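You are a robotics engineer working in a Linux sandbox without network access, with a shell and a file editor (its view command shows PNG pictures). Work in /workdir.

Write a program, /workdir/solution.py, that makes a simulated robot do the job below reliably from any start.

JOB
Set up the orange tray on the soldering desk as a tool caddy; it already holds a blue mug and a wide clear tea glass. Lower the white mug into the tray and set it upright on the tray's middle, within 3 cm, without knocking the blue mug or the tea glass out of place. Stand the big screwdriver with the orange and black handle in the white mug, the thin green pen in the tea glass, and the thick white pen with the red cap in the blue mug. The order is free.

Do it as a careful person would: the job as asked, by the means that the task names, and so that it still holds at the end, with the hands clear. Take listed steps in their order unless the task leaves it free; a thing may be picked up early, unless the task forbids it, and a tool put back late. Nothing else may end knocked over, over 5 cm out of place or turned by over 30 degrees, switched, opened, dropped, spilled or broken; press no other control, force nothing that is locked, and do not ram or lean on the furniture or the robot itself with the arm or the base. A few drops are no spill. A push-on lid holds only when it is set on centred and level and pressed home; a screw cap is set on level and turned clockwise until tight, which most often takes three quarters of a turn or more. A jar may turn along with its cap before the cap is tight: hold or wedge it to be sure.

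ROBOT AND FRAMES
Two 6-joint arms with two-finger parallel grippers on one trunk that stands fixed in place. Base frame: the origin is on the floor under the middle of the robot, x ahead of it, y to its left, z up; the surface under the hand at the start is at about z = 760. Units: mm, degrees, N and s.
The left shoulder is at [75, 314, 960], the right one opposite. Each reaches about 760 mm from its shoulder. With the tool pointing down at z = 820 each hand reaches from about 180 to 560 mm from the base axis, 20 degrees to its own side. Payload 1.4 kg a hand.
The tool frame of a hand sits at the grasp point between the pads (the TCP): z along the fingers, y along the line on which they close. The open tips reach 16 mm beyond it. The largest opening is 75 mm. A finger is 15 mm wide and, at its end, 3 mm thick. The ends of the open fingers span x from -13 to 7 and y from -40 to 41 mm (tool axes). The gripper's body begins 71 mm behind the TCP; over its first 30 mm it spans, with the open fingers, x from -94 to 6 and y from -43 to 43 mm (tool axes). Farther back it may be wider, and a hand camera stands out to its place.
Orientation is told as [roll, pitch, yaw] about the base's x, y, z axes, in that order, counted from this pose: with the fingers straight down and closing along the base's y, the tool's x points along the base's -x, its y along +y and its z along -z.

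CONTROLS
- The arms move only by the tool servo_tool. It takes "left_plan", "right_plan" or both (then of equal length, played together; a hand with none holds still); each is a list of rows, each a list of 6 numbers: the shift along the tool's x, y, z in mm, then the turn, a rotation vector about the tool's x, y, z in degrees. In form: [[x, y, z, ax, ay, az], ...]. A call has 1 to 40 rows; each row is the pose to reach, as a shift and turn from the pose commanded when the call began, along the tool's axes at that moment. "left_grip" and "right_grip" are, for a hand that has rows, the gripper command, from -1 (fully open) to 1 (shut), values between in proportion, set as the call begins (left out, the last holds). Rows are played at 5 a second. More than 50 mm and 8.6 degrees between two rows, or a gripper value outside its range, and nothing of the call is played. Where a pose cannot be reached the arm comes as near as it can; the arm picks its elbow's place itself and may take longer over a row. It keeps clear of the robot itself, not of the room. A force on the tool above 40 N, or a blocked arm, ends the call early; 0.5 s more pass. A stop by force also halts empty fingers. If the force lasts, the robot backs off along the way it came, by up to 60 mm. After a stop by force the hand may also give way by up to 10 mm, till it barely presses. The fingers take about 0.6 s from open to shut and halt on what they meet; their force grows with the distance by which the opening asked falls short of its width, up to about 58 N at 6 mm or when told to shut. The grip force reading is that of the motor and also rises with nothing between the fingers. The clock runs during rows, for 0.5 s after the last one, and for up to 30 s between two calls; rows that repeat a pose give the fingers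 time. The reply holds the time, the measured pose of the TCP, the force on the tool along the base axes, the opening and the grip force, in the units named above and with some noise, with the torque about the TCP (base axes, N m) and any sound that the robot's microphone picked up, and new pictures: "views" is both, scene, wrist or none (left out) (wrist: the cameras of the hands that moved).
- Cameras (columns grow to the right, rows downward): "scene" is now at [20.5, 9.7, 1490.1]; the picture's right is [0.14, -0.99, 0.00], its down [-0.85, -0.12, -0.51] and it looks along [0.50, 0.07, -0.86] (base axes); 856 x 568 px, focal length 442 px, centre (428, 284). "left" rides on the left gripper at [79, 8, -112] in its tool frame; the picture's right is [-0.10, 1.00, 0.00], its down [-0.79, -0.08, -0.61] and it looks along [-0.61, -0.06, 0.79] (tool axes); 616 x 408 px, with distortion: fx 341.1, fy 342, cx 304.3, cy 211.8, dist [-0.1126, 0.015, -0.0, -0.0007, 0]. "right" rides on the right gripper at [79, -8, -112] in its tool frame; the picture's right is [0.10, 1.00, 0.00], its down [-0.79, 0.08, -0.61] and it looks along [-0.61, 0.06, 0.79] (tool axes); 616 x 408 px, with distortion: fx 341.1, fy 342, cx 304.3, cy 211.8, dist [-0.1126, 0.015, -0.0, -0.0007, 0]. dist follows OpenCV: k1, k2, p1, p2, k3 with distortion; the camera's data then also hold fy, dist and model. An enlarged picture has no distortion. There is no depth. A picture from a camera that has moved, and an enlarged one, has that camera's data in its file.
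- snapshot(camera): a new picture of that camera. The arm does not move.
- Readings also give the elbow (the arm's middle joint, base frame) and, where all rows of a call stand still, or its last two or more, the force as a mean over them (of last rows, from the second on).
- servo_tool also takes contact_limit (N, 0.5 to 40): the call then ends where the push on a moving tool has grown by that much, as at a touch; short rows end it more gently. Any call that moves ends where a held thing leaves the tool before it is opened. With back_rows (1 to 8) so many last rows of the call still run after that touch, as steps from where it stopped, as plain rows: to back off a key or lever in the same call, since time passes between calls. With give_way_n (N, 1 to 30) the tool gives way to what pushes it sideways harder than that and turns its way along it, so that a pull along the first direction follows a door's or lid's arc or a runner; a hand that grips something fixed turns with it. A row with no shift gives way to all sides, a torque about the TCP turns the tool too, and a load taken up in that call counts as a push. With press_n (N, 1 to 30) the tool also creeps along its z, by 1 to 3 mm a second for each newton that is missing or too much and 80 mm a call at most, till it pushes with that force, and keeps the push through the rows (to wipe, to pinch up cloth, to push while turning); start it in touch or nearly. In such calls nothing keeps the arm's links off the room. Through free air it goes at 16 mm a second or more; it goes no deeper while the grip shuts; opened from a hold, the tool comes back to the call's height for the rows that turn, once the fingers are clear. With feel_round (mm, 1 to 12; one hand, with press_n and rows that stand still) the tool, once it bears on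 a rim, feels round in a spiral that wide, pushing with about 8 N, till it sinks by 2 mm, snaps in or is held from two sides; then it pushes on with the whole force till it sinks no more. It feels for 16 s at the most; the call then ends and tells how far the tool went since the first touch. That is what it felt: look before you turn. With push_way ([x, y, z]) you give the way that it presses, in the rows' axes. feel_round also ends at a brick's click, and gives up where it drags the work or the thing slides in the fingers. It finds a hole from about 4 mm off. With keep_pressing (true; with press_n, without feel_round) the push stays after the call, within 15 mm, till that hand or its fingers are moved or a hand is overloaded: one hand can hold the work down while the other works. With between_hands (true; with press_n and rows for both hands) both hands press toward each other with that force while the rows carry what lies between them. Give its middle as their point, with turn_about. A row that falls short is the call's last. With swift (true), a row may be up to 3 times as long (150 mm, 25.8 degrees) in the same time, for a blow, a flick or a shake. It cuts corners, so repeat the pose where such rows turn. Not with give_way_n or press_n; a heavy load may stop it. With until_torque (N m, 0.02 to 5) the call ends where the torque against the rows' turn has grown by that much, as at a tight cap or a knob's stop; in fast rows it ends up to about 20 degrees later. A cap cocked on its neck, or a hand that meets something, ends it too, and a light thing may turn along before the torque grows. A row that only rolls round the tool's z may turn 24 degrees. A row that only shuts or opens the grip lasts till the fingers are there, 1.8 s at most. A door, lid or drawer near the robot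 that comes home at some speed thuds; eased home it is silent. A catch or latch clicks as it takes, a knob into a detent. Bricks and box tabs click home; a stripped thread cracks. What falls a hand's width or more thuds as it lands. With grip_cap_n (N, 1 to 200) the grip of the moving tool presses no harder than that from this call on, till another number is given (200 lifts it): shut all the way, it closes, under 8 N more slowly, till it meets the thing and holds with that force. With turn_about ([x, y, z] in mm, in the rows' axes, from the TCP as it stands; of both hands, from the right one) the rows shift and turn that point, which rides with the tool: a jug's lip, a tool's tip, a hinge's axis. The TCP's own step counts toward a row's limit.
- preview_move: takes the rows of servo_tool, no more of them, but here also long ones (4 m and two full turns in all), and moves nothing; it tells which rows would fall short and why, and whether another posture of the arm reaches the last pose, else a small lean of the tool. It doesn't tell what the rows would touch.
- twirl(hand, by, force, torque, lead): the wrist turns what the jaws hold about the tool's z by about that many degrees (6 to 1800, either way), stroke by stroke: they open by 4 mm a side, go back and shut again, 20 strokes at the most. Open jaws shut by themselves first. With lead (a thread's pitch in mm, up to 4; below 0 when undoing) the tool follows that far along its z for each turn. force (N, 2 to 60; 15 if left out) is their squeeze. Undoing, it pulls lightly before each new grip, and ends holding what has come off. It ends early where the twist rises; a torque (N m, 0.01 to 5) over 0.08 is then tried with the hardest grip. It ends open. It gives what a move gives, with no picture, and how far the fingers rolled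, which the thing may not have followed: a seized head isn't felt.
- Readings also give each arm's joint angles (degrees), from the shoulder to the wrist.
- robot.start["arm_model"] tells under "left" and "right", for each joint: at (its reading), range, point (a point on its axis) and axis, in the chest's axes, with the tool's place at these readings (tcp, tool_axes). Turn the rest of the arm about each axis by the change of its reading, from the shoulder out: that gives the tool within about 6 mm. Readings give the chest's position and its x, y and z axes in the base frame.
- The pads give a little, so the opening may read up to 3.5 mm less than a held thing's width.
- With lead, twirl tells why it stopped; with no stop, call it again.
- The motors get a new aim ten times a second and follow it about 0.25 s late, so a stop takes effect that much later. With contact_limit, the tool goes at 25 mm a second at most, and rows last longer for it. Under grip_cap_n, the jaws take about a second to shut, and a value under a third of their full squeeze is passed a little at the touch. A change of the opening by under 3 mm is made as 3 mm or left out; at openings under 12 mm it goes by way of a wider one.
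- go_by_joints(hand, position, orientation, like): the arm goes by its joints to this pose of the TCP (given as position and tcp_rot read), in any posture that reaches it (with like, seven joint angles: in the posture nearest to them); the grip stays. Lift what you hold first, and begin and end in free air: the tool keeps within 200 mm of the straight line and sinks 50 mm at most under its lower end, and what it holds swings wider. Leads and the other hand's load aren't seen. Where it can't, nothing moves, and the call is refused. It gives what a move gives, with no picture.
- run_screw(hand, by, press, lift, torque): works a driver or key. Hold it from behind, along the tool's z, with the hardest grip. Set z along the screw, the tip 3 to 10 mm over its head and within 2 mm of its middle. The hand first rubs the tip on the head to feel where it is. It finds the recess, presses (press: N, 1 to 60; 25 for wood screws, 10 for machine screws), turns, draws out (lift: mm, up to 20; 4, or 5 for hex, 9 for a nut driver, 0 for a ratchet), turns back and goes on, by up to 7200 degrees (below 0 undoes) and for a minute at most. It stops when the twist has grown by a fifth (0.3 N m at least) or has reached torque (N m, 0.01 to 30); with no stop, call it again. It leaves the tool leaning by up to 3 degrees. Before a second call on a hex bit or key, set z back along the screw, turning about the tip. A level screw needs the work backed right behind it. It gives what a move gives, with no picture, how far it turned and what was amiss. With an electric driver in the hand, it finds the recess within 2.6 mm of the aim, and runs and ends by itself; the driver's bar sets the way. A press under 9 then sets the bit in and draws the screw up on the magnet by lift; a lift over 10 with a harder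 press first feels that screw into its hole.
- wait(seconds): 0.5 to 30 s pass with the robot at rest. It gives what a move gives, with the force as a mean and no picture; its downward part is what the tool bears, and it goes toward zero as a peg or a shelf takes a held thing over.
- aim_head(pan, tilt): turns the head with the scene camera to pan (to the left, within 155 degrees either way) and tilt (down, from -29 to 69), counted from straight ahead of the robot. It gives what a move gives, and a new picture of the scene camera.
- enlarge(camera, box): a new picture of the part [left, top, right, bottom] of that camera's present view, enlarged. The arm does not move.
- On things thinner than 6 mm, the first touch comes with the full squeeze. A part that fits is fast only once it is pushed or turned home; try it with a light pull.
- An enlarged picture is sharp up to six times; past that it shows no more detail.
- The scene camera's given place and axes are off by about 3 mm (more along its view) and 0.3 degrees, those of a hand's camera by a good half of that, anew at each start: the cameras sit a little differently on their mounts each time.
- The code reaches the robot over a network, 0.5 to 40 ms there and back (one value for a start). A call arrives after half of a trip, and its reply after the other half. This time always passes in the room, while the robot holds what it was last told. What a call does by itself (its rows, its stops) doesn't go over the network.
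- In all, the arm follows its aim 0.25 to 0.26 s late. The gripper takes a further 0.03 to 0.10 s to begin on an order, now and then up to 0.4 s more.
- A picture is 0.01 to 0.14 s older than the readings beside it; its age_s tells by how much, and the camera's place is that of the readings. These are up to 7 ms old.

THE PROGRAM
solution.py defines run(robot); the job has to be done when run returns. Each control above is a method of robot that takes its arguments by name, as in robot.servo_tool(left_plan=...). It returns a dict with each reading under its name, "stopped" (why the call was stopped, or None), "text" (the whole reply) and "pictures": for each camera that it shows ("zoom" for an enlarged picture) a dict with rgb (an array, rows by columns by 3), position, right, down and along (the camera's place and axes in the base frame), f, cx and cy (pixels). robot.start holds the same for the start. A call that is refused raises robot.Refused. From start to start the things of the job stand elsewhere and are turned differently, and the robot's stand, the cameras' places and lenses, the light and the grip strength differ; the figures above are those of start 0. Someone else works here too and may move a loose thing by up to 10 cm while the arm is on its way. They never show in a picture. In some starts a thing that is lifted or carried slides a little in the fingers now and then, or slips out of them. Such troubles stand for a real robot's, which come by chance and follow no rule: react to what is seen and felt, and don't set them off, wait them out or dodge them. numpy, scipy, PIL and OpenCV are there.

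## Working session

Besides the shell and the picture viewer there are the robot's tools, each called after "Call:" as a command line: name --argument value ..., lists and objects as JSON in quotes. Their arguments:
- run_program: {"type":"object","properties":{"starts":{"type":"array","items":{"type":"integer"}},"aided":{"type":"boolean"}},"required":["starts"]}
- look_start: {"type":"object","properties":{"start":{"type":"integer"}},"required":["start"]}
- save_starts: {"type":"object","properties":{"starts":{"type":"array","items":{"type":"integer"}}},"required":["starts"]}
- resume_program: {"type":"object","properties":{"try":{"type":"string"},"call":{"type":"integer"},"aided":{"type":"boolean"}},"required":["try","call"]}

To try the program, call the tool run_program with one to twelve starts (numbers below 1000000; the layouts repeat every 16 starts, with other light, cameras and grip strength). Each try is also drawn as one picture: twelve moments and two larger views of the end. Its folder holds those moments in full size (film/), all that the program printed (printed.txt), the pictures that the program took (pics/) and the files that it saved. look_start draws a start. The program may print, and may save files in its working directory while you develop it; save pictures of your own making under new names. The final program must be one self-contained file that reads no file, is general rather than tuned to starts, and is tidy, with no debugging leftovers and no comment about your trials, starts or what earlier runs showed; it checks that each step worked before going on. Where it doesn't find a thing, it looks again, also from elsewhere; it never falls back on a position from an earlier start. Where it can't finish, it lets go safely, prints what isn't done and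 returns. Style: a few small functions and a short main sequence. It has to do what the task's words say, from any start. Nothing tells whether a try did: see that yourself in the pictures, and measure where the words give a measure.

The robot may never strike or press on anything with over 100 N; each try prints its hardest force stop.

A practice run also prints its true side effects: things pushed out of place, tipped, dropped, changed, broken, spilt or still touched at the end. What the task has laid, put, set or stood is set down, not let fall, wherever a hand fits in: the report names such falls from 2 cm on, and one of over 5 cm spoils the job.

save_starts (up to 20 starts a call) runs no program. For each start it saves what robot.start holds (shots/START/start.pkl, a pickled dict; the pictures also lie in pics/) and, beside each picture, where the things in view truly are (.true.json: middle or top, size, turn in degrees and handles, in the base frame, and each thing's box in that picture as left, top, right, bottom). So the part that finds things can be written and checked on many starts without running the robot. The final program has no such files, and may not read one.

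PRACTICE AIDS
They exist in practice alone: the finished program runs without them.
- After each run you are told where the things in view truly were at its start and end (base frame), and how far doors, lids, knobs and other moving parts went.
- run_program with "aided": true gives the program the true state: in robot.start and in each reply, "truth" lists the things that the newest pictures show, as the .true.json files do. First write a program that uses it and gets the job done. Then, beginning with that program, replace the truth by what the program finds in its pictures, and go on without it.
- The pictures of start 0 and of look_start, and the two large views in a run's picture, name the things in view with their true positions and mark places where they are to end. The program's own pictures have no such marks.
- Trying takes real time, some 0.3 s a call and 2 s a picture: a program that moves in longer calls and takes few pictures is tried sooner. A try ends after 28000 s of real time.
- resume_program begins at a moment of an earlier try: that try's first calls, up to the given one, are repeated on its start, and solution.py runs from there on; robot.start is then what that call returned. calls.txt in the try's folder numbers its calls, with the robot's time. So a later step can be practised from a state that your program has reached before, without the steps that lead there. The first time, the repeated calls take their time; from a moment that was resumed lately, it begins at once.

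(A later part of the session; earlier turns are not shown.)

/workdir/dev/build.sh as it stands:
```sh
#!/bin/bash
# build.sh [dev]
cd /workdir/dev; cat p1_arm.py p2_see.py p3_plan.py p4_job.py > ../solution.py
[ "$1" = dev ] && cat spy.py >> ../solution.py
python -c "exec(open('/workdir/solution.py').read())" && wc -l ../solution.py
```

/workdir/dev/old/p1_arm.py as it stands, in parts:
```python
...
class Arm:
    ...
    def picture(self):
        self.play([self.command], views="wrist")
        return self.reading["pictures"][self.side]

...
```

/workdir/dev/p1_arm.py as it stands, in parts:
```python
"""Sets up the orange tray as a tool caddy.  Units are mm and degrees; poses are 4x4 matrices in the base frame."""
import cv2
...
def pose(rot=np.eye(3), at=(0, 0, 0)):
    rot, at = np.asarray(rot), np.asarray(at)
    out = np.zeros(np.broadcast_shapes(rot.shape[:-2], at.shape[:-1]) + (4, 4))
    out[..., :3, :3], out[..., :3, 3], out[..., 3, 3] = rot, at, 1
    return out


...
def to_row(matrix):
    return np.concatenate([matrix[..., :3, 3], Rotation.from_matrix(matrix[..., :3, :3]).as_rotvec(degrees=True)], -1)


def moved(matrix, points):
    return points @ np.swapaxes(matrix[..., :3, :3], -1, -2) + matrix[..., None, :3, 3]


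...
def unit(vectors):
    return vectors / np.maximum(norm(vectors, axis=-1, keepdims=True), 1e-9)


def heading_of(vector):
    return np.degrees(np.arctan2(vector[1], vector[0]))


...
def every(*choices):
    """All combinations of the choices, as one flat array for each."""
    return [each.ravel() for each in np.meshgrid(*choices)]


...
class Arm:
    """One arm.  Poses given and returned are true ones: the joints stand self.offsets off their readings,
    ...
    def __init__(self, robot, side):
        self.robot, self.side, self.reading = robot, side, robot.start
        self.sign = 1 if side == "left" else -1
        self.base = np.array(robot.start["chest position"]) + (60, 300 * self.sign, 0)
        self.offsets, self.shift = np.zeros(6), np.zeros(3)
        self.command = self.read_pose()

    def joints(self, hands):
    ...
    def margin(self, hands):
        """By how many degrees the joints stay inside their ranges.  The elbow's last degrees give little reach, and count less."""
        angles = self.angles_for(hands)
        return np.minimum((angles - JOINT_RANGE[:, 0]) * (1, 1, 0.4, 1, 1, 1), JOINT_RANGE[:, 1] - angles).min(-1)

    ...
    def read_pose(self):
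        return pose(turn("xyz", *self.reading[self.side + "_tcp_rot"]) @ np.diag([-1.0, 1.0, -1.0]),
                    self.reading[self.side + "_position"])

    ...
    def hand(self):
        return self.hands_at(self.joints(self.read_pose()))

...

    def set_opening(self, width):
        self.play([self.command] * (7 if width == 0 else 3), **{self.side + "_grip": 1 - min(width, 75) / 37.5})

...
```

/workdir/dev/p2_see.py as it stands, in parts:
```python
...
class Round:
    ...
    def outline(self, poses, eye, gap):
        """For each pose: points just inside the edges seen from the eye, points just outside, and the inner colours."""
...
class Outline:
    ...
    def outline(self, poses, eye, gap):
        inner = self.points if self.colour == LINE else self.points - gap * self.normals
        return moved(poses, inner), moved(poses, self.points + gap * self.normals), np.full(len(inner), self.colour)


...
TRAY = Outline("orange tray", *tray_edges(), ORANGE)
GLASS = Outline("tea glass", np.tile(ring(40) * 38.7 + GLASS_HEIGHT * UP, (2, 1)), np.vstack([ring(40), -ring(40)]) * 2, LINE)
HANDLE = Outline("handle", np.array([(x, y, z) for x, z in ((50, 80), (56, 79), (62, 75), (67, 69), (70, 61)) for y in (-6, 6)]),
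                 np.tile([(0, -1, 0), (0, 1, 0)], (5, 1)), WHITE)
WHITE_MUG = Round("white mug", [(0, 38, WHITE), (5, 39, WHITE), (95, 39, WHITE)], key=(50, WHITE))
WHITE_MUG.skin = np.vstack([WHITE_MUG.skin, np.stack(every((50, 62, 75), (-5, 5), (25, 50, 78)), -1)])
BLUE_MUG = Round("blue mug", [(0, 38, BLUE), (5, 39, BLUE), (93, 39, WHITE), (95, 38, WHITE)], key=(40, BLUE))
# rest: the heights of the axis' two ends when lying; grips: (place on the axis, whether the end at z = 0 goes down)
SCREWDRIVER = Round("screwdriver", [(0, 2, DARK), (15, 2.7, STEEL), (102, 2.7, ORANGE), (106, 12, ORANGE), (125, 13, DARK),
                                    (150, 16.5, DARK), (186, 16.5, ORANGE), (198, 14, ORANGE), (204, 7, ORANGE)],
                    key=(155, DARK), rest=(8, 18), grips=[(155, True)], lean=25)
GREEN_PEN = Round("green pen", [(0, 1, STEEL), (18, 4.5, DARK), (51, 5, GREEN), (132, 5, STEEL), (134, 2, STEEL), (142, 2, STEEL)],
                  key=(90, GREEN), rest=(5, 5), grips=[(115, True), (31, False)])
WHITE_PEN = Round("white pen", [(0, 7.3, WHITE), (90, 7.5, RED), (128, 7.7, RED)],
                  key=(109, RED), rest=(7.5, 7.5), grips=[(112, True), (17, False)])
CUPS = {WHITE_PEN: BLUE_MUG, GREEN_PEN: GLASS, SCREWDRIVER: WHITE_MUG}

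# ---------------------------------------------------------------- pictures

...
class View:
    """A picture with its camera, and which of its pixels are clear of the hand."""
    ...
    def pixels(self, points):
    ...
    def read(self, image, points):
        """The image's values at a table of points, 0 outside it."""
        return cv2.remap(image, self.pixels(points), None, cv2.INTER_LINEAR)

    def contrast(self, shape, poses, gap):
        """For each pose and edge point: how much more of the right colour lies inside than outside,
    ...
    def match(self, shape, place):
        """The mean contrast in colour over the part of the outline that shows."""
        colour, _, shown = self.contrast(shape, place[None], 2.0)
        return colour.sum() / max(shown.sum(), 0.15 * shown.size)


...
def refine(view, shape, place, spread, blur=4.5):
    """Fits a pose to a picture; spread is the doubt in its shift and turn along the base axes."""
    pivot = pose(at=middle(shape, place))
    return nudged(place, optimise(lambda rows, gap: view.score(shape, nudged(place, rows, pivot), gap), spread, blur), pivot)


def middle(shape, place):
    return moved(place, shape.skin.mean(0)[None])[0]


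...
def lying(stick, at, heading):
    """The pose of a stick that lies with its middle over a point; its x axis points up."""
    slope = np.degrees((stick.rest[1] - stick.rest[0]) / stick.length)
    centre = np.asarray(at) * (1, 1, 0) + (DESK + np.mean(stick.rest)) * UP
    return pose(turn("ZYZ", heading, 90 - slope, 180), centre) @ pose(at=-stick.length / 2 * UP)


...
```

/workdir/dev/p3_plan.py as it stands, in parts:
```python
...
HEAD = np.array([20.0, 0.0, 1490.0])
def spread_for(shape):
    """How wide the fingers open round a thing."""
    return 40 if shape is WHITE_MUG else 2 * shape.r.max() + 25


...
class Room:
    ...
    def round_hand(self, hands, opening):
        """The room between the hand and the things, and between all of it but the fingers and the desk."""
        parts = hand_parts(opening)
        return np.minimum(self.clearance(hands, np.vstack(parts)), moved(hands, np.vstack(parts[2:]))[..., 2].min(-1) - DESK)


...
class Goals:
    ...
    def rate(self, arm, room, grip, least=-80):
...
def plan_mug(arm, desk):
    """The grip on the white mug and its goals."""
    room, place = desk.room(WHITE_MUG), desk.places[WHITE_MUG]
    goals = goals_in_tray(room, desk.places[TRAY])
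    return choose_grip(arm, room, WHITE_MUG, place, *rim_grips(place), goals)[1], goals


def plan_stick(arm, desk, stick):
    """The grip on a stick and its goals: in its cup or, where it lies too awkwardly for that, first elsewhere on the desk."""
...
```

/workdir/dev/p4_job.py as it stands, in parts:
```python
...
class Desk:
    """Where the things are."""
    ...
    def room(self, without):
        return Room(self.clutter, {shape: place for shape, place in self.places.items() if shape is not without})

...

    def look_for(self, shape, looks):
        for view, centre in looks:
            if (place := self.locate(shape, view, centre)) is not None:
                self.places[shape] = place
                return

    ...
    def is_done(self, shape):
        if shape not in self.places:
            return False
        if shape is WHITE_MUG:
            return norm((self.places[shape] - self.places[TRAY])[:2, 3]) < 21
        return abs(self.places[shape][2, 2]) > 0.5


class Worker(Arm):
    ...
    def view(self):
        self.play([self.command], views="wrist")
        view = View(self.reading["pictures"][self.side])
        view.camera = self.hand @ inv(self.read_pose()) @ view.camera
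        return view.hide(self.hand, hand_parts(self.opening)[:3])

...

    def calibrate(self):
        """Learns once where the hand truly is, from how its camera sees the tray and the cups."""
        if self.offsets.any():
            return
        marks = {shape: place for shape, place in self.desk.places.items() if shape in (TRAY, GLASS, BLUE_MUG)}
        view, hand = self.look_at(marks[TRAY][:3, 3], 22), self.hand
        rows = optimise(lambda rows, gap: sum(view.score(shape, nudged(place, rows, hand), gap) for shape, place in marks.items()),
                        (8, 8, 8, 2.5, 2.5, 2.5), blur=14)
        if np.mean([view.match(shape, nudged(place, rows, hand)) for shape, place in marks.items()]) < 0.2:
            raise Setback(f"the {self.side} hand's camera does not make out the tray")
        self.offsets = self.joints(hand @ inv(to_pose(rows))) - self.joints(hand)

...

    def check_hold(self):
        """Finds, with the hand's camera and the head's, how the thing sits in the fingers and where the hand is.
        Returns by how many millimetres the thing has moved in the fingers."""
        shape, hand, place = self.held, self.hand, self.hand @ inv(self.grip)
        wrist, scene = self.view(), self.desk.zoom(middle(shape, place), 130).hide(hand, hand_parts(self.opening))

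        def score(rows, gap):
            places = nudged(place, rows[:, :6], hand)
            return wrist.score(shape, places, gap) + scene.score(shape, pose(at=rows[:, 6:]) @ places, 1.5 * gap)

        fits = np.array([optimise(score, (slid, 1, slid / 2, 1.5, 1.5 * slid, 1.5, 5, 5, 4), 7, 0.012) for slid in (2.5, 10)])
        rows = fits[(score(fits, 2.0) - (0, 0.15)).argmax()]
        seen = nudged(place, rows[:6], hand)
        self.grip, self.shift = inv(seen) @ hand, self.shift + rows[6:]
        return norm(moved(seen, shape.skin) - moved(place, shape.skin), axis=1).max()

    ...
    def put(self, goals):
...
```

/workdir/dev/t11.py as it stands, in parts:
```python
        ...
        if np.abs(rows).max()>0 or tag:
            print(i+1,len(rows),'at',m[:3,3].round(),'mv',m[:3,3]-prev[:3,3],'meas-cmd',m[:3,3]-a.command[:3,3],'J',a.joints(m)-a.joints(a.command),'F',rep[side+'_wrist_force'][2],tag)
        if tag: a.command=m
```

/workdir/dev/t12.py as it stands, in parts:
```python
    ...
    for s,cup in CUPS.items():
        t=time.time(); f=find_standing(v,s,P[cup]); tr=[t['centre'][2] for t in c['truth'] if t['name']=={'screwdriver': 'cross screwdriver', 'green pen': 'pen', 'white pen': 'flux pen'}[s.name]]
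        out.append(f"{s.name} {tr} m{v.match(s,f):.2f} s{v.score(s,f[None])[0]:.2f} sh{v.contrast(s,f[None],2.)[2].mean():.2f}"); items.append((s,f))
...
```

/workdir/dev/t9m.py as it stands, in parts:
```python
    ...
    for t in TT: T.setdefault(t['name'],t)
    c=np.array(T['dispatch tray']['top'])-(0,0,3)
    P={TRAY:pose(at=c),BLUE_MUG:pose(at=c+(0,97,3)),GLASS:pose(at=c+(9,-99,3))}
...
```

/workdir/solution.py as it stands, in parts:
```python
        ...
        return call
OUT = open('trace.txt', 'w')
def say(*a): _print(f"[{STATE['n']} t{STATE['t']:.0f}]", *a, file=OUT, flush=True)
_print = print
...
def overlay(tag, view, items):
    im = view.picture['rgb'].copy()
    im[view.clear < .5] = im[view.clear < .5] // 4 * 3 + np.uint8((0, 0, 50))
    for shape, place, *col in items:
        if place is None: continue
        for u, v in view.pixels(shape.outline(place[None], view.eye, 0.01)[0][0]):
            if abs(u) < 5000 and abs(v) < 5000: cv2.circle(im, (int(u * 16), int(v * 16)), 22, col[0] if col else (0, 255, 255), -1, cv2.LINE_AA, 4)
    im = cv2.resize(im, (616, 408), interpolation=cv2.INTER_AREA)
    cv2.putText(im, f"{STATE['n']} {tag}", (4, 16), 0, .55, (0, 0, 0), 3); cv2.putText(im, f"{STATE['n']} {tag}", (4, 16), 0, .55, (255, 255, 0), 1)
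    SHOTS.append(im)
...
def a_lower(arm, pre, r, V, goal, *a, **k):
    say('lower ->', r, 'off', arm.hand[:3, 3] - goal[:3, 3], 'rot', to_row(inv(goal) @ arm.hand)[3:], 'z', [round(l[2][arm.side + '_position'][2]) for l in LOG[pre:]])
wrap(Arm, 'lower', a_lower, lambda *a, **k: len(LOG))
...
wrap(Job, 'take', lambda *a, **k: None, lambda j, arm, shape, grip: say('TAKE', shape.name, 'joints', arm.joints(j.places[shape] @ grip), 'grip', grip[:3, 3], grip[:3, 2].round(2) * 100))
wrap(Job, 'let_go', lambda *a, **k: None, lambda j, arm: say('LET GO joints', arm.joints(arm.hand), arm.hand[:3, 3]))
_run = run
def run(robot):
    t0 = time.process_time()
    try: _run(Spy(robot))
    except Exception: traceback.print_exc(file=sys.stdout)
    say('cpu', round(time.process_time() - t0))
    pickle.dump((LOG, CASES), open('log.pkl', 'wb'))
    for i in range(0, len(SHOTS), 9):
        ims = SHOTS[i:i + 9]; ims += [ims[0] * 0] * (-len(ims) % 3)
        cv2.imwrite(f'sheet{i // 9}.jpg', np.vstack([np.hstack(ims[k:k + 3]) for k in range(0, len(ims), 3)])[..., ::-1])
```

```bash
cd /workdir/dev; cat > spy.py <<'E'


# ======== DEV ONLY ========
import pickle, time, traceback, sys, resource
np.set_printoptions(precision=1, suppress=True, linewidth=200)
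LOG, SHOTS, STATE = [], [], {'n': 0, 'truth': None, 't': 0}
class Spy:
    def __init__(s, r): s._r = r; s.start = r.start; s.Refused = r.Refused
    def __getattr__(s, k):
        def call(**a):
            rep = getattr(s._r, k)(**a); STATE['n'] += 1; STATE['t'] = rep.get('t', STATE['t'])
            if rep.get('truth'): STATE['truth'] = rep['truth']
            if rep.get('heard'): print('SOUND', rep['heard'])
            if rep.get('stopped'): say('STOPPED', rep['stopped'])
            LOG.append((k, a, {x: y for x, y in rep.items() if x not in ('pictures', 'truth', 'text')}))
            return rep
        return call
OUT = open('trace.txt', 'w')
def say(*a): _print(f"[{STATE['n']} t{STATE['t']:.0f}]", *a, file=OUT, flush=True)
_print = print
def print(*a): say(*a); _print(*a)
def overlay(tag, view, items):
    im = view.picture['rgb'].copy()
    im[view.clear < .5] = im[view.clear < .5] // 4 * 3 + np.uint8((0, 0, 50))
    for shape, place, *col in items:
        if place is None: continue
        for u, v in view.pixels(shape.outline(place[None], view.eye, 0.01)[0][0]):
            if abs(u) < 5000 and abs(v) < 5000: cv2.circle(im, (int(u * 16), int(v * 16)), 22, col[0] if col else (0, 255, 255), -1, cv2.LINE_AA, 4)
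    im = cv2.resize(im, (616, 408), interpolation=cv2.INTER_AREA)
    cv2.putText(im, f"{STATE['n']} {tag}", (4, 16), 0, .55, (0, 0, 0), 3); cv2.putText(im, f"{STATE['n']} {tag}", (4, 16), 0, .55, (255, 255, 0), 1)
    SHOTS.append(cv2.imencode('.jpg', im[..., ::-1])[1])
VIEWS, CASES = [], []
def pack(v): return dict(picture={k: (cv2.imencode('.png', x)[1] if k == 'rgb' else x) for k, x in v.picture.items()}, camera=v.camera, clear=np.packbits(v.clear > .5))
def wrap(cls, name, after, before=None, views=False):
    f = getattr(cls, name)
    def g(self, *a, **k):
        if views: VIEWS.clear()
        pre = before(self, *a, **k) if before else None; r = None; ok = False
        try:
            r = f(self, *a, **k); ok = True
            return r
        finally:
            try: after(self, pre, r if ok else 'FAILED', list(VIEWS), *a, **k)
            except Exception: traceback.print_exc(file=sys.stdout)
            if views: VIEWS.clear()
    setattr(cls, name, g)
_vi = View.__init__
def _init(self, *a, **k): _vi(self, *a, **k); VIEWS.append(self)
View.__init__ = _init
NAMES = {'orange tray': 'dispatch tray', 'tea glass': 'tea glass', 'screwdriver': 'cross screwdriver', 'green pen': 'pen', 'white pen': 'flux pen', 'white mug': 'mug', 'blue mug': 'mug'}
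def case(kind, views, **k): CASES.append(dict(kind=kind, n=STATE['n'], views=[pack(v) for v in views], truth=STATE['truth'], **k))
def named(P): return {s.name: p for s, p in P.items()}
def centre_of(s, p): return moved(p, np.array([(18, 0, 47.5) if s is WHITE_MUG else (0, 0, s.length / 2)]))[0]
def a_survey(d, pre, r, V, *a, **k):
    case('survey', V, places=named(d.places), clutter=d.clutter, front=d.front)
    say('survey', r if r is not None else '', f'front {d.front:.0f}', '|'.join(f"{s.name.split()[-1][:3] if s in (TRAY, GLASS, SCREWDRIVER) else s.name[0] + s.name[-3:]} {middle(s, p).round(0).astype(int).tolist()} {heading_of(p[:3, 2] if s in CUPS else p[:3, 0]):.0f} m{max(v.match(s, p) for v in V[1:]):.2f}".replace(', ', ',') for s, p in d.places.items()))
    for v in V[1:3]:
        overlay('survey', v, list(d.places.items()) + ([(HANDLE, d.places[WHITE_MUG])] if WHITE_MUG in d.places else []))
wrap(Desk, 'survey', a_survey, views=True)
def recam(v, arm): v.camera = arm.hand @ inv(arm.read_pose()) @ pose(np.array([v.picture[k] for k in ('right', 'down', 'along')]).T, v.picture['position'])
def a_cal(arm, pre, r, V):
    if not V: return
    P = arm.desk.places; v = V[-1]; case('calibrate', V, places=named(P), side=arm.side, read=arm.read_pose(), hand=arm.hand)
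    recam(v, arm)
    say('calibrate', arm.side, arm.offsets, 'err', arm.hand[:3, 3] - arm.read_pose()[:3, 3], [f'{v.match(s, P[s]):.2f}' for s in (TRAY, GLASS, BLUE_MUG) if s in P]); overlay('calibrate', v, list(P.items()))
wrap(Worker, 'calibrate', a_cal, views=True)
def a_sight(arm, pre, r, V, shape, *a, **k):
    P = arm.desk.places; v = V[-1]; case('sight', V, shape=shape.name, before=pre[1], after=P.get(shape), hand0=pre[0], hand=arm.hand, args=a, opening=arm.opening, read=arm.read_pose(), side=arm.side, shift=arm.shift.copy())
    recam(v, arm); seen = refine(v, shape, P[shape], (3, 3, 6, 0, 0, 1))
    say('sight', shape.name, r if r is not None else '', 'shift', arm.shift, f'turn {to_row(P[shape] @ inv(pre[1]))[5]:.1f} m{v.match(shape, seen):.2f} dz {(seen - P[shape])[2, 3]:.1f}')
    overlay('sight', v, [(shape, seen)])
wrap(Worker, 'sight', a_sight, lambda arm, shape, *a, **k: (arm.hand, arm.desk.places[shape]), views=True)
def a_hold(arm, pre, r, V, *a, **k):
    shape = pre[2]
    if len(V) < 2: return
    case('hold', V, shape=shape.name, hand0=pre[0], grip0=pre[1], hand=arm.hand, grip=arm.grip, opening=arm.opening, places=named(arm.desk.places), read=arm.read_pose(), side=arm.side, shift=arm.shift.copy())
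    recam(V[0], arm); place = arm.hand @ inv(arm.grip); mid = centre_of(shape, place)
    T = [np.array(t['centre']) - mid for t in STATE['truth'] or [] if t['name'] == NAMES[shape.name] and 'centre' in t]
    say('hold', shape.name, r if isinstance(r, str) else f'{r:.0f}', 'in hand', to_row(inv(arm.grip) @ pre[1]), 'shift', arm.shift, *[f'{v.match(shape, place):.2f}/{v.contrast(shape, place[None], 2.)[2].mean():.1f}' for v in V], 'w', arm.opening, 'err', min(T, key=norm).round() if T else '')
    for v in V: overlay('hold', v, [(shape, place)])
wrap(Worker, 'check_hold', a_hold, lambda arm, *a, **k: (arm.hand, arm.grip, arm.held), views=True)
def a_lower(arm, pre, r, V, goal, *a, **k):
    say('lower ->', r if isinstance(r, str) else round(r), 'off', (arm.hand - goal)[:2, 3], 'rot', to_row(inv(goal) @ arm.hand)[3:], 'z', pre[1], [round(l[2][arm.side + '_position'][2]) for l in LOG[pre[0]:]], 'F', [l[2][arm.side + '_wrist_force'][2] for l in LOG[pre[0]:]])
wrap(Arm, 'lower', a_lower, lambda arm, *a, **k: (len(LOG), round(arm.read_pose()[2, 3])))
wrap(Arm, 'set_opening', lambda arm, pre, r, V, w: w == 0 and say('shut ->', arm.opening))
wrap(Arm, 'settle', lambda arm, pre, r, V, goal, *a, **k: (r or norm((arm.hand - goal)[:3, 3] * (1, 1, .4)) > 4) and say('settle', r, len(LOG) - pre, (arm.hand - goal)[:3, 3]), lambda *a, **k: len(LOG))
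wrap(Worker, 'take', lambda *a, **k: None, lambda arm, shape, grip: say('TAKE', shape.name, arm.side, 'joints', arm.joints(arm.desk.places[shape] @ grip).round(), 'grip', grip[:3, 3].round(), grip[:3, 2].round(2) * 100))
wrap(Worker, 'let_go', lambda *a, **k: None, lambda arm: say('LET GO joints', arm.joints(arm.hand).round(), arm.hand[:3, 3].round(), f'tilt {np.degrees(np.arccos(-arm.hand[2, 2])):.0f}'))
def a_look(d, pre, r, V, shape, looks):
    if len(looks) == 1:
        say('search', shape.name, d.places[shape][:3, 3] if shape in d.places else None); case('search', [looks[0][0]], shape=shape.name, places=named(d.places), spot=looks[0][1]); overlay('search', looks[0][0], list(d.places.items())); VIEWS.clear()
wrap(Desk, 'look_for', a_look)
_run = run
def run(robot):
    t0 = time.process_time()
    try: _run(Spy(robot))
    except Exception: traceback.print_exc(file=sys.stdout)
    say('cpu', round(time.process_time() - t0), 'MB', resource.getrusage(0).ru_maxrss // 1024)
    pickle.dump((LOG, CASES), open('log.pkl', 'wb'))
    for i in range(0, len(SHOTS), 9):
        ims = [cv2.imdecode(s, 1) for s in SHOTS[i:i + 9]]; ims += [ims[0] * 0] * (-len(ims) % 3)
        cv2.imwrite(f'sheet{i // 9}.jpg', np.vstack([np.hstack(ims[k:k + 3]) for k in range(0, len(ims), 3)]))
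E
cat > t9.py <<'E'
for f in ('p1_arm.py','p2_see.py','p3_plan.py','p4_job.py','dbg.py'): exec(open(f).read())
import sys
for s in map(int,sys.argv[1:]):
    st=pickle.load(open(f'../shots/{s}/start.pkl','rb')); t0=time.time()
    class R: start=st
    L,Rr=Arm(R,'left'),Arm(R,'right'); D=Desk(R)
    TT=json.load(open(f'../shots/{s}/pics/000_scene.true.json'))['things']; T={}
    for t in TT: T.setdefault(t['name'],t)
    c=np.array(T['dispatch tray']['top'])-(0,0,3)
    P=D.places={TRAY:pose(at=c),BLUE_MUG:pose(at=c+(0,97,3)),GLASS:pose(at=c+(9,-99,3))}; D.front=c[0]-160
    m=[t for t in TT if t['name']=='mug' and t['centre'][2]<809]
    if m: P[WHITE_MUG]=pose(at=np.array(m[0]['centre'])*(1,1,0)+(-18,0,760))
    for sh,n in ((SCREWDRIVER,'cross screwdriver'),(GREEN_PEN,'pen'),(WHITE_PEN,'flux pen')):
        if n in T: P[sh]=lying(sh,T[n]['centre'],T[n]['yaw']+(0 if sh is WHITE_PEN else 180))
    D.clutter=np.stack(every(c[0]+np.arange(230,300,8),c[1]-np.arange(300,620,8),np.arange(760,870,8)),-1)
    def show(arm,sh,grip,goals):
        if grip is None: return 'NONE'
        rm=D.room(sh); h=P[sh]@grip; r=goals.rate(arm,rm,grip); k=r.argmax(); e=goals.ends[k]@grip; P[sh]=goals.ends[k]
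        return f"{'z%.0f'%grip[2,3]} pick c{rm.round_hand(h[None],spread_for(sh))[0]:.0f} j{arm.margin(h):.0f} t{np.degrees(np.arccos(-h[2,2])):.0f} put[{r[k]:.0f}] c{rm.round_hand(e[None],goals.opening)[0]:.0f} j{arm.margin(e):.0f} t{np.degrees(np.arccos(-e[2,2])):.0f} v{abs(unit(HEAD-e[:3,3])@e[:3,1]):.2f} l{np.degrees(np.arccos(abs(P[sh][2,2]))):.0f}"
    out=[str(s)]
    if m: out.append('mug '+show(L,WHITE_MUG,*plan_mug(L,D)))
    else: P[WHITE_MUG]=pose(at=c+(-8,0,3))
    for sh in CUPS:
        if sh not in P: out.append('?'); continue
        for _ in range(2):
            if not D.is_done(sh): out.append(sh.name[:3]+' '+show(Rr,sh,*plan_stick(Rr,D,sh)))
    print(' | '.join(out),round(time.time()-t0),flush=True)
E
export OPENBLAS_NUM_THREADS=1; (python t9.py 0 1 2 3 4 5 6 7 > /tmp/a.txt 2>&1 & python t9.py 8 9 10 11 12 13 14 15 > /tmp/b.txt 2>&1; wait); cat /tmp/a.txt /tmp/b.txt
```

```text
0 | mug z60 pick c30 j26 t25 put[-9] c21 j20 t25 v0.60 l0 | whi z114 pick c29 j27 t12 put[-15] c20 j20 t68 v0.29 l10 | gre z24 pick c29 j11 t30 put[-2] c27 j29 t50 v0.47 l10 | scr z156 pick c30 j10 t16 put[-27] c30 j9 t16 v0.59 l87 | scr z156 pick c30 j20 t10 put[-2] c30 j22 t59 v0.44 l20 2
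1 | mug z58 pick c30 j41 t33 put[-7] c27 j19 t33 v0.40 l0 | whi z14 pick c30 j13 t18 put[-11] c17 j22 t62 v0.46 l10 | gre z116 pick c30 j13 t6 put[-9] c23 j23 t69 v0.67 l15 | scr z155 pick c30 j9 t12 put[-5] c30 j26 t65 v0.52 l25 1
2 | mug z58 pick c30 j40 t33 put[-7] c27 j26 t33 v0.48 l0 | whi z116 pick c30 j24 t18 put[-15] c21 j17 t70 v0.39 l5 | gre z26 pick c30 j34 t24 put[-30] c13 j4 t56 v0.66 l10 | scr z155 pick c30 j13 t15 put[-29] c30 j20 t15 v0.54 l87 | scr z155 pick c30 j25 t3 put[-7] c30 j21 t69 v0.46 l15 2
3 | mug z58 pick c30 j31 t33 put[-7] c27 j23 t33 v0.44 l0 | whi z117 pick c13 j12 t24 put[-10] c21 j18 t63 v0.47 l5 | gre z122 pick c29 j34 t30 put[-1] c30 j26 t50 v0.49 l10 | scr z156 pick c30 j11 t10 put[-2] c30 j21 t60 v0.48 l20 2
4 | mug z58 pick c30 j33 t33 put[-7] c27 j29 t33 v0.41 l0 | whi z111 pick c28 j20 t6 put[-22] c15 j29 t81 v0.30 l15 | gre z24 pick c29 j28 t30 put[-2] c27 j30 t50 v0.57 l10 | scr z155 pick c30 j12 t15 put[-0] c30 j25 t55 v0.47 l20 1
5 | mug z60 pick c30 j31 t25 put[-5] c30 j21 t25 v0.44 l0 | whi z12 pick c29 j17 t30 put[-6] c23 j25 t55 v0.45 l5 | gre z24 pick c29 j20 t30 put[-2] c27 j34 t50 v0.49 l10 | scr z155 pick c30 j9 t16 put[-5] c30 j32 t65 v0.49 l25 1
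6 | mug z60 pick c30 j28 t25 put[-9] c21 j20 t25 v0.60 l0 | whi z12 pick c29 j35 t24 put[-12] c21 j19 t63 v0.38 l5 | gre z24 pick c29 j26 t30 put[-2] c27 j29 t50 v0.47 l10 | scr z157 pick c30 j8 t15 put[-2] c30 j22 t59 v0.45 l20 1
7 | mug z58 pick c30 j33 t33 put[-7] c27 j29 t33 v0.41 l0 | whi z117 pick c29 j26 t30 put[-8] c22 j20 t56 v0.40 l5 | gre z24 pick c29 j21 t30 put[-2] c27 j30 t50 v0.57 l10 | scr z157 pick c30 j8 t18 put[-1] c30 j26 t58 v0.48 l20 2
8 | mug z60 pick c30 j23 t15 put[-5] c30 j27 t15 v0.45 l0 | whi z117 pick c29 j23 t30 put[-9] c20 j19 t58 v0.48 l5 | gre z24 pick c29 j34 t30 put[-2] c27 j31 t50 v0.54 l10 | scr z161 pick c30 j2 t31 put[-1] c30 j25 t53 v0.51 l15 1
9 | mug z58 pick c30 j36 t33 put[-7] c27 j29 t33 v0.41 l0 | whi z117 pick c20 j33 t30 put[-8] c22 j20 t56 v0.40 l5 | gre z24 pick c29 j32 t30 put[-2] c27 j30 t50 v0.57 l10 | scr z155 pick c30 j9 t9 put[-1] c30 j23 t58 v0.56 l20 2
10 | mug z58 pick c30 j40 t33 put[-7] c27 j19 t33 v0.40 l0 | whi z116 pick c29 j14 t20 put[-9] c21 j23 t62 v0.42 l10 | gre z24 pick c30 j35 t30 put[-10] c19 j7 t45 v0.67 l15 | scr z153 pick c30 j7 t22 put[-12] c30 j14 t85 v0.44 l20 1
11 | mug z57 pick c30 j40 t40 put[-7] c26 j20 t40 v0.47 l0 | whi z114 pick c30 j28 t13 put[-14] c22 j17 t74 v0.45 l5 | gre z26 pick c30 j12 t24 put[-3] c26 j23 t56 v0.49 l10 | scr z154 pick c12 j6 t18 put[-8] c30 j23 t76 v0.46 l20 1
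12 | mug z60 pick c30 j21 t25 put[-9] c21 j20 t25 v0.60 l0 | whi z14 pick c29 j21 t18 put[-15] c22 j21 t67 v0.29 l5 | gre z122 pick c9 j24 t30 put[-8] c23 j7 t45 v0.63 l15 | scr z155 pick c30 j8 t9 put[-12] c28 j27 t71 v0.32 l25 1
13 | mug z68 pick c30 j33 t25 put[-5] c30 j23 t25 v0.56 l0 | whi z117 pick c29 j32 t30 put[-8] c18 j21 t51 v0.44 l10 | gre z122 pick c15 j28 t30 put[-1] c30 j34 t50 v0.55 l10 | scr z155 pick c30 j24 t15 put[0] c30 j27 t53 v0.52 l20 2
14 | mug z66 pick c30 j37 t33 put[-13] c16 j19 t33 v0.56 l0 | whi z115 pick c30 j13 t14 put[-11] c17 j28 t63 v0.42 l15 | gre z122 pick c30 j15 t30 put[-4] c23 j9 t45 v0.63 l15 | scr z156 pick c30 j6 t27 put[-1] c30 j26 t53 v0.66 l15 1
15 | mug z66 pick c30 j42 t33 put[-13] c16 j19 t33 v0.56 l0 | whi z117 pick c29 j29 t30 put[-5] c24 j25 t55 v0.45 l5 | gre z24 pick c29 j26 t30 put[-2] c27 j34 t50 v0.49 l10 | scr z158 pick c30 j8 t19 put[0] c30 j28 t53 v0.46 l20 2
```

```bash
cd /workdir/dev; ./build.sh dev; rm -f trace.txt
```

```text
995 ../solution.py
```

Call:
run_program --starts '[0,2,3,4]' --aided true

```text
start 0: the program ran to its end; ended at 351 s after 156 calls; force stops 0; side effects: none; picture: runs/016_start0/film.png
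truly, at the start (base frame, mm): mug middle [496.0, 386.0, 807.0], turned 0.0 degrees; dispatch tray top [495.0, 101.0, 763.0], turned -90.0 degrees; pen middle [467.0, -289.0, 765.0], turned 130.0 degrees; tea glass middle [504.0, 2.0, 809.0], turned -90.0 degrees; cross screwdriver middle [581.0, -108.0, 775.0], turned -5.0 degrees; flux pen middle [384.0, -132.0, 767.0], turned -54.0 degrees; mug middle [513.0, 198.0, 810.0], turned 0.0 degrees; cracked ballast board middle [450.0, -450.0, 772.0], turned -90.0 degrees; rechargeable cell middle [630.0, -390.0, 785.0], turned -90.0 degrees; desk spares drawer middle [488.0, -500.0, 659.0], slid to 0.0 (shut 0.0, open 312.0); new lamp module middle [450.0, -600.0, 790.0], turned -90.0 degrees; white projector lens shutter middle [742.0, -346.0, 815.0], slid to 0.0 (shut 0.0, open 66.0); brass wool pot middle [645.0, 450.0, 769.0], turned -90.0 degrees; black meter probe middle [735.0, -450.0, 767.0], turned 0.0 degrees; white projector focus dial middle [800.0, -340.0, 868.0], turned to 0.0 degrees (shut 0.0, open 120.0); soldering iron power switch middle [650.0, 760.0, 788.0], turned to -7.0 degrees (shut -7.0, open 7.0)
truly, at the end (base frame, mm): mug middle [500.0, 109.0, 810.0], turned 34.0 degrees; dispatch tray top [495.0, 101.0, 763.0], turned -90.0 degrees; pen middle [508.0, 15.0, 832.0], turned 57.0 degrees; tea glass middle [504.0, 2.0, 809.0], turned -90.0 degrees; cross screwdriver middle [517.0, 99.0, 864.0], turned -178.0 degrees; flux pen middle [500.0, 202.0, 834.0], turned 16.0 degrees; mug middle [513.0, 198.0, 810.0], turned 0.0 degrees; new lamp module middle [450.0, -600.0, 790.0], turned -90.0 degrees; cracked ballast board middle [450.0, -450.0, 772.0], turned -90.0 degrees; desk spares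 drawer middle [488.0, -500.0, 659.0], slid to 0.0 (shut 0.0, open 312.0)
truly, parts that move: desk spares drawer slides from 0 (shut) to 312 (open) mm: 0 at the start, 0 to 0 on the way, 0 at the end; white projector lens shutter slides from 0 (shut) to 66 (open) mm: 0 at the start, 0 to 0 on the way, 0 at the end; white projector focus dial turns from 0 (shut) to 120 (open) degrees: 0 at the start, 0 to 0 on the way, 0 at the end; soldering iron power switch turns from -7 (shut) to 7 (open) degrees: -7 at the start, -7 to -7 on the way, -7 at the end; air conditioner remote battery lid turns from 0 (shut) to 105 (open) degrees: -0 at the start, -0 to -0 on the way, -0 at the end; solder spool reel turns from 0 (shut) to 360 (open) degrees: 0 at the start, 0 to 0 on the way, 0 at the end; air conditioner remote down button slides from 0 (shut) to 3 (open) mm: -0 at the start, -0 to -0 on the way, -0 at the end; shutter key fob down button slides from 0 (shut) to 3 (open) mm: -0 at the start, -0 to -0 on the way, -0 at the end
Not in place: nothing

start 2: the program ran to its end; ended at 387 s after 163 calls; force stops 0; side effects: none; picture: runs/016_start2/film.png
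truly, at the start (base frame, mm): mug middle [462.0, 391.0, 807.0], turned 0.0 degrees; dispatch tray top [545.0, 101.0, 763.0], turned -90.0 degrees; pen middle [471.0, -142.0, 765.0], turned -127.0 degrees; tea glass middle [554.0, 2.0, 809.0], turned -90.0 degrees; cross screwdriver middle [624.0, -290.0, 775.0], turned -14.0 degrees; flux pen middle [469.0, -288.0, 767.0], turned -85.0 degrees; mug middle [563.0, 198.0, 810.0], turned 0.0 degrees; cracked ballast board middle [500.0, -450.0, 772.0], turned -90.0 degrees; rechargeable cell middle [680.0, -390.0, 785.0], turned -90.0 degrees; new lamp module middle [500.0, -600.0, 790.0], turned -90.0 degrees; desk spares drawer middle [538.0, -500.0, 659.0], slid to 0.0 (shut 0.0, open 312.0); flat rechargeable cell middle [690.0, -430.0, 785.0], turned -90.0 degrees; white projector lens shutter middle [792.0, -346.0, 815.0], slid to 0.0 (shut 0.0, open 66.0); brass wool pot middle [695.0, 450.0, 769.0], turned -90.0 degrees; black meter probe middle [785.0, -450.0, 767.0], turned 0.0 degrees; dispatch tray middle [545.0, 101.0, 790.0], turned -90.0 degrees
truly, at the end (base frame, mm): mug middle [552.0, 88.0, 810.0], turned -37.0 degrees; pen middle [471.0, -142.0, 765.0], turned -127.0 degrees; tea glass middle [554.0, 2.0, 809.0], turned -90.0 degrees; cross screwdriver middle [624.0, -290.0, 775.0], turned -14.0 degrees; flux pen middle [553.0, 204.0, 834.0], turned -162.0 degrees; mug middle [563.0, 198.0, 810.0], turned 0.0 degrees; new lamp module middle [500.0, -600.0, 790.0], turned -90.0 degrees; cracked ballast board middle [500.0, -450.0, 772.0], turned -90.0 degrees
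truly, parts that move: desk spares drawer slides from 0 (shut) to 312 (open) mm: 0 at the start, 0 to 0 on the way, 0 at the end; white projector lens shutter slides from 0 (shut) to 66 (open) mm: 0 at the start, 0 to 0 on the way, 0 at the end; air conditioner remote battery lid turns from 0 (shut) to 105 (open) degrees: -0 at the start, -0 to -0 on the way, -0 at the end; solder spool reel turns from 0 (shut) to 360 (open) degrees: 0 at the start, 0 to 0 on the way, 0 at the end; air conditioner remote down button slides from 0 (shut) to 3 (open) mm: -0 at the start, -0 to -0 on the way, -0 at the end; air conditioner remote up button slides from 0 (shut) to 3 (open) mm: -0 at the start, -0 to -0 on the way, -0 at the end; air conditioner remote power button slides from 0 (shut) to 3 (open) mm: -0 at the start, -0 to -0 on the way, -0 at the end; multimeter range dial turns from 0 (shut) to 120 (open) degrees: 0 at the start, 0 to 0 on the way, 0 at the end
Setback: the arm fell short
Setback: the arm fell short
Setback: the arm fell short
Setback: the arm fell short
Setback: the arm fell short
Setback: the arm fell short
Setback: the arm fell short
Setback: the arm fell short
Setback: the arm fell short
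Setback: the arm fell short
Setback: the arm fell short
Setback: the arm fell short
Setback: the arm fell short
Setback: the arm fell short
Setback: the arm fell short
Setback: the arm fell short
Setback: no grip on the screwdriver can be reached
Setback: no grip on the screwdriver can be reached
Setback: no grip on the screwdriver can be reached
Setback: no grip on the screwdriver can be reached
Not in place: white pen, green pen, screwdriver

start 3: the program ran to its end; ended at 294 s after 130 calls; force stops 0; side effects: none; picture: runs/016_start3/film.png
truly, at the start (base frame, mm): mug middle [551.0, 350.0, 807.0], turned 0.0 degrees; dispatch tray top [545.0, 51.0, 763.0], turned -90.0 degrees; pen middle [414.0, -179.0, 765.0], turned 87.0 degrees; tea glass middle [554.0, -48.0, 809.0], turned -90.0 degrees; cross screwdriver middle [598.0, -226.0, 775.0], turned 81.0 degrees; flux pen middle [474.0, -195.0, 767.0], turned -112.0 degrees; mug middle [563.0, 148.0, 810.0], turned 0.0 degrees; cracked ballast board middle [500.0, -500.0, 772.0], turned -90.0 degrees; rechargeable cell middle [680.0, -440.0, 785.0], turned -90.0 degrees; desk spares drawer middle [538.0, -550.0, 659.0], slid to 0.0 (shut 0.0, open 312.0); new lamp module middle [500.0, -650.0, 790.0], turned -90.0 degrees; dispatch tray middle [545.0, 51.0, 790.0], turned -90.0 degrees; white projector lens shutter middle [792.0, -396.0, 815.0], slid to 0.0 (shut 0.0, open 66.0); brass wool pot middle [695.0, 400.0, 769.0], turned -90.0 degrees; soldering iron power switch middle [700.0, 710.0, 788.0], turned to -7.0 degrees (shut -7.0, open 7.0); iron cord switch middle [700.0, 710.0, 772.0], turned -90.0 degrees
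truly, at the end (base frame, mm): mug middle [551.0, 53.0, 810.0], turned 29.0 degrees; pen middle [561.0, -39.0, 831.0], turned -140.0 degrees; tea glass middle [554.0, -48.0, 809.0], turned -90.0 degrees; cross screwdriver middle [551.0, 72.0, 864.0], turned -115.0 degrees; flux pen middle [549.0, 155.0, 834.0], turned -35.0 degrees; mug middle [563.0, 148.0, 810.0], turned 0.0 degrees; new lamp module middle [500.0, -650.0, 790.0], turned -90.0 degrees; cracked ballast board middle [500.0, -500.0, 772.0], turned -90.0 degrees; desk spares drawer middle [538.0, -550.0, 659.0], slid to 0.0 (shut 0.0, open 312.0)
truly, parts that move: desk spares drawer slides from 0 (shut) to 312 (open) mm: 0 at the start, 0 to 0 on the way, 0 at the end; white projector lens shutter slides from 0 (shut) to 66 (open) mm: 0 at the start, 0 to 0 on the way, 0 at the end; soldering iron power switch turns from -7 (shut) to 7 (open) degrees: -7 at the start, -7 to -7 on the way, -7 at the end; air conditioner remote battery lid turns from 0 (shut) to 105 (open) degrees: -0 at the start, -0 to -0 on the way, -0 at the end; solder spool reel turns from 0 (shut) to 360 (open) degrees: 0 at the start, 0 to 0 on the way, 0 at the end; air conditioner remote down button slides from 0 (shut) to 3 (open) mm: -0 at the start, -0 to -0 on the way, -0 at the end; shutter key fob down button slides from 0 (shut) to 3 (open) mm: -0 at the start, -0 to -0 on the way, -0 at the end; shutter key fob stop button slides from 0 (shut) to 3 (open) mm: -0 at the start, -0 to -0 on the way, -0 at the end
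Not in place: nothing

start 4: the program ran to its end; ended at 308 s after 138 calls; force stops 0; side effects: none; picture: runs/016_start4/film.png
truly, at the start (base frame, mm): mug middle [521.0, 444.0, 807.0], turned 0.0 degrees; dispatch tray top [495.0, 51.0, 763.0], turned -90.0 degrees; pen middle [459.0, -187.0, 765.0], turned -89.0 degrees; tea glass middle [504.0, -48.0, 809.0], turned -90.0 degrees; cross screwdriver middle [591.0, -295.0, 775.0], turned 71.0 degrees; flux pen middle [454.0, -320.0, 767.0], turned -13.0 degrees; mug middle [513.0, 148.0, 810.0], turned 0.0 degrees; cracked ballast board middle [450.0, -500.0, 772.0], turned -90.0 degrees; desk spares drawer middle [488.0, -550.0, 659.0], slid to 0.0 (shut 0.0, open 312.0); white projector lens shutter middle [742.0, -396.0, 815.0], slid to 0.0 (shut 0.0, open 66.0); brass wool pot middle [645.0, 400.0, 769.0], turned -90.0 degrees; dispatch tray middle [495.0, 51.0, 790.0], turned -90.0 degrees; soldering iron power switch middle [650.0, 710.0, 788.0], turned to -7.0 degrees (shut -7.0, open 7.0); iron cord switch middle [650.0, 710.0, 772.0], turned -90.0 degrees; white projector focus dial middle [800.0, -390.0, 868.0], turned to 0.0 degrees (shut 0.0, open 120.0); multimeter range dial middle [705.0, -570.0, 806.0], turned to 0.0 degrees (shut 0.0, open 120.0)
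truly, at the end (base frame, mm): mug middle [502.0, 35.0, 810.0], turned -42.0 degrees; dispatch tray top [495.0, 51.0, 763.0], turned -90.0 degrees; pen middle [520.0, -40.0, 831.0], turned 49.0 degrees; tea glass middle [511.0, -49.0, 809.0], turned -77.0 degrees; cross screwdriver middle [508.0, 72.0, 864.0], turned -126.0 degrees; flux pen middle [512.0, 158.0, 833.0], turned 40.0 degrees; mug middle [513.0, 148.0, 810.0], turned 0.0 degrees; new lamp module middle [450.0, -650.0, 790.0], turned -90.0 degrees; cracked ballast board middle [450.0, -500.0, 772.0], turned -90.0 degrees; desk spares drawer middle [488.0, -550.0, 659.0], slid to 0.0 (shut 0.0, open 312.0)
truly, parts that move: desk spares drawer slides from 0 (shut) to 312 (open) mm: 0 at the start, 0 to 0 on the way, 0 at the end; white projector lens shutter slides from 0 (shut) to 66 (open) mm: 0 at the start, 0 to 0 on the way, 0 at the end; soldering iron power switch turns from -7 (shut) to 7 (open) degrees: -7 at the start, -7 to -7 on the way, -7 at the end; white projector focus dial turns from 0 (shut) to 120 (open) degrees: 0 at the start, 0 to 0 on the way, 0 at the end; multimeter range dial turns from 0 (shut) to 120 (open) degrees: 0 at the start, 0 to 0 on the way, 0 at the end; white projector lamp cover turns from 0 (shut) to 105 (open) degrees: -0 at the start, -0 to -0 on the way, -0 at the end; air conditioner remote battery lid turns from 0 (shut) to 105 (open) degrees: -0 at the start, -0 to -0 on the way, -0 at the end; solder spool reel turns from 0 (shut) to 360 (open) degrees: 0 at the start, 0 to 0 on the way, 0 at the end
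Setback: the white mug is no longer where it was
Not in place: nothing
```

```bash
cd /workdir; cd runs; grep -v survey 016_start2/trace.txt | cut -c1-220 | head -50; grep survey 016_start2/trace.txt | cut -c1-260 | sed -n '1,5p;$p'
```

```text
[10 t24] calibrate left [ 0.7  2.  -3.5  4.3  1.   1.4] err [-0.9  9.9  1.4] ['0.36', '0.61', '0.52']
[10 t24] TAKE white mug left joints [ 12.  18. 126.   4.  -9.  14.] grip [ -6. -36.  58.] [ 54.  -5. -84.]
[13 t30] sight white mug  shift [-7.3 -3.3  0. ] turn 0.0 m0.53 dz 5.4
[16 t34] sight white mug  shift [-2.5 -3.1  0. ] turn 0.0 m0.63 dz 2.7
[20 t41] shut -> 10.7
[23 t46] hold white mug 6 in hand [ 2.6 -1.6 -1.5 -0.9  1.  -0.7] shift [-4.1 -6.3 -2.2] 0.51/0.7 0.66/0.5 w 10.7 err [-0. -2. -5.]
[26 t51] hold white mug 1 in hand [ 0.7  0.1 -0.3 -0.3 -0.6 -0. ] shift [-2.7  1.  -2.2] 0.24/0.7 0.86/0.5 w 10.7 err [-2. -1. -3.]
[31 t66] lower -> 4 off [ 0.5 -0.1] rot [ 0.  -0.  -0.1] z 941 [893, 840, 833, 833] F [-0.6, -0.6, 3.3, 3.1]
[31 t66] LET GO joints [-23.  40.  90.  19. -13.  19.] [513.  80. 826.] tilt 33
[41 t92] calibrate right [ 0.9 -1.9  3.  -2.9 -1.4  2.5] err [-0.8  6.4  3.5] ['0.35', '0.63', '0.60']
[41 t92] TAKE white pen right joints [ 19.  49.  85.  53. -11. -76.] grip [11. -1. 15.] [-98.   7.  21.]
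[44 t100] sight white pen  shift [-0.2  0.6  0. ] turn 0.2 m0.81 dz -2.0
[47 t103] sight white pen  shift [ 0.5 -1.6  0. ] turn 0.1 m0.75 dz -0.6
[50 t111] lower -> 1 off [-0.1 -0.3] rot [0.1 0.2 0.2] z 817 [788, 776, 776] F [1.2, 4.7, 5.4]
[51 t111] sight white pen  shift [-0.4 -0.6 -0.8] turn -0.0 m0.76 dz -6.1
[52 t114] shut -> 13.8
[55 t117] hold white pen 3 in hand [ 2.5 -0.   0.4  0.2 -0.6 -0.6] shift [ 0.9  0.6 -0.9] 0.64/0.4 0.76/0.7 w 13.8 err [1. 1. 1.]
[58 t124] hold white pen 3 in hand [-0.5  1.   1.5 -0.5  2.1  0.1] shift [ 0.7 -1.4  0.2] 0.00/0.4 0.84/0.5 w 13.8 err [ 1. -4. -2.]
[63 t138] lower -> 4 off [2.4 2.2] rot [ 0.1 -2.2 -0.2] z 993 [946, 892, 878, 878] F [1.2, 1.5, 3.2, 4.1]
[63 t138] LET GO joints [ 44.  59.  72. -29.   6.   3.] [550. 195. 888.] tilt 78
[73 t166] Setback: the arm fell short
[80 t185] Setback: the arm fell short
[87 t203] Setback: the arm fell short
[94 t222] Setback: the arm fell short
[99 t228] TAKE green pen right joints [ 16.  33. 112.  16.  14. -34.] grip [12.  0. 26.] [-91.  -0.  41.]
[101 t240] Setback: the arm fell short
[102 t244] Setback: the arm fell short
[107 t251] TAKE green pen right joints [ 16.  33. 111.  16.  14. -34.] grip [12.  0. 26.] [-91.  -0.  41.]
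[109 t262] Setback: the arm fell short
[110 t266] Setback: the arm fell short
[115 t273] TAKE green pen right joints [ 16.  33. 111.  16.  14. -34.] grip [12.  0. 26.] [-91.  -0.  41.]
[117 t285] Setback: the arm fell short
[118 t289] Setback: the arm fell short
[123 t296] TAKE green pen right joints [ 16.  33. 111.  16.  14. -34.] grip [12.  0. 26.] [-91.  -0.  41.]
[125 t309] Setback: the arm fell short
[126 t312] Setback: the arm fell short
[131 t319] TAKE green pen right joints [ 16.  33. 111.  16.  14. -34.] grip [12.  0. 26.] [-91.  -0.  41.]
[133 t331] Setback: the arm fell short
[134 t335] Setback: the arm fell short
[139 t342] TAKE screwdriver right joints [ 3. 60. 60. 45. -4. 17.] grip [  1.   0. 155.] [-95.   0. -31.]
[141 t352] Setback: the arm fell short
[142 t356] Setback: the arm fell short
[147 t362] Setback: no grip on the screwdriver can be reached
[151 t368] Setback: no grip on the screwdriver can be reached
[155 t374] Setback: no grip on the screwdriver can be reached
[159 t380] Setback: no grip on the screwdriver can be reached
[163 t386] Not in place: white pen, green pen, screwdriver
[163 t386] cpu 94 MB 310
[8 t13] survey  front 390 tra [544,105,775] -0 m0.41|gla [553,4,809] 0 m0.94|bmug [549,203,810] 0 m0.70|wmug [447,397,810] 0 m0.61|wpen [466,-289,768] -85 m0.79|gpen [472,-139,765] 52 m0.75|scr [594,-284,772] 165 m0.65
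[39 t80] survey  front 390 tra [544,105,775] -0 m0.42|gla [553,4,809] 0 m0.94|bmug [549,203,810] 0 m0.67|wmug [542,101,810] -36 m0.85|wpen [466,-289,768] -85 m0.79|gpen [472,-139,765] 52 m0.75|scr [594,-284,772] 165 m0.66
[71 t155] survey  front 390 tra [544,102,775] -0 m0.45|gla [553,4,809] 0 m0.94|bmug [549,203,810] 0 m0.55|wmug [542,101,810] -36 m0.85|gpen [472,-139,765] 52 m0.77|scr [594,-284,772] 165 m0.66
[78 t173] survey  front 390 tra [544,102,775] -0 m0.46|gla [553,4,809] 0 m0.94|bmug [549,203,810] 0 m0.56|wmug [542,101,810] -36 m0.85|gpen [472,-139,765] 52 m0.77|scr [594,-284,772] 165 m0.66
[85 t191] survey  front 390 tra [544,102,775] -0 m0.45|gla [553,4,809] 0 m0.94|bmug [549,203,810] 0 m0.55|wmug [542,101,810] -36 m0.85|gpen [472,-139,765] 52 m0.77|scr [594,-284,772] 165 m0.65
[163 t386] survey  front 390 tra [544,102,775] -0 m0.45|gla [553,4,809] 0 m0.94|bmug [549,203,810] 0 m0.55|wmug [542,101,810] -36 m0.85|gpen [472,-139,765] 52 m0.77|scr [594,-284,772] 165 m0.66
```

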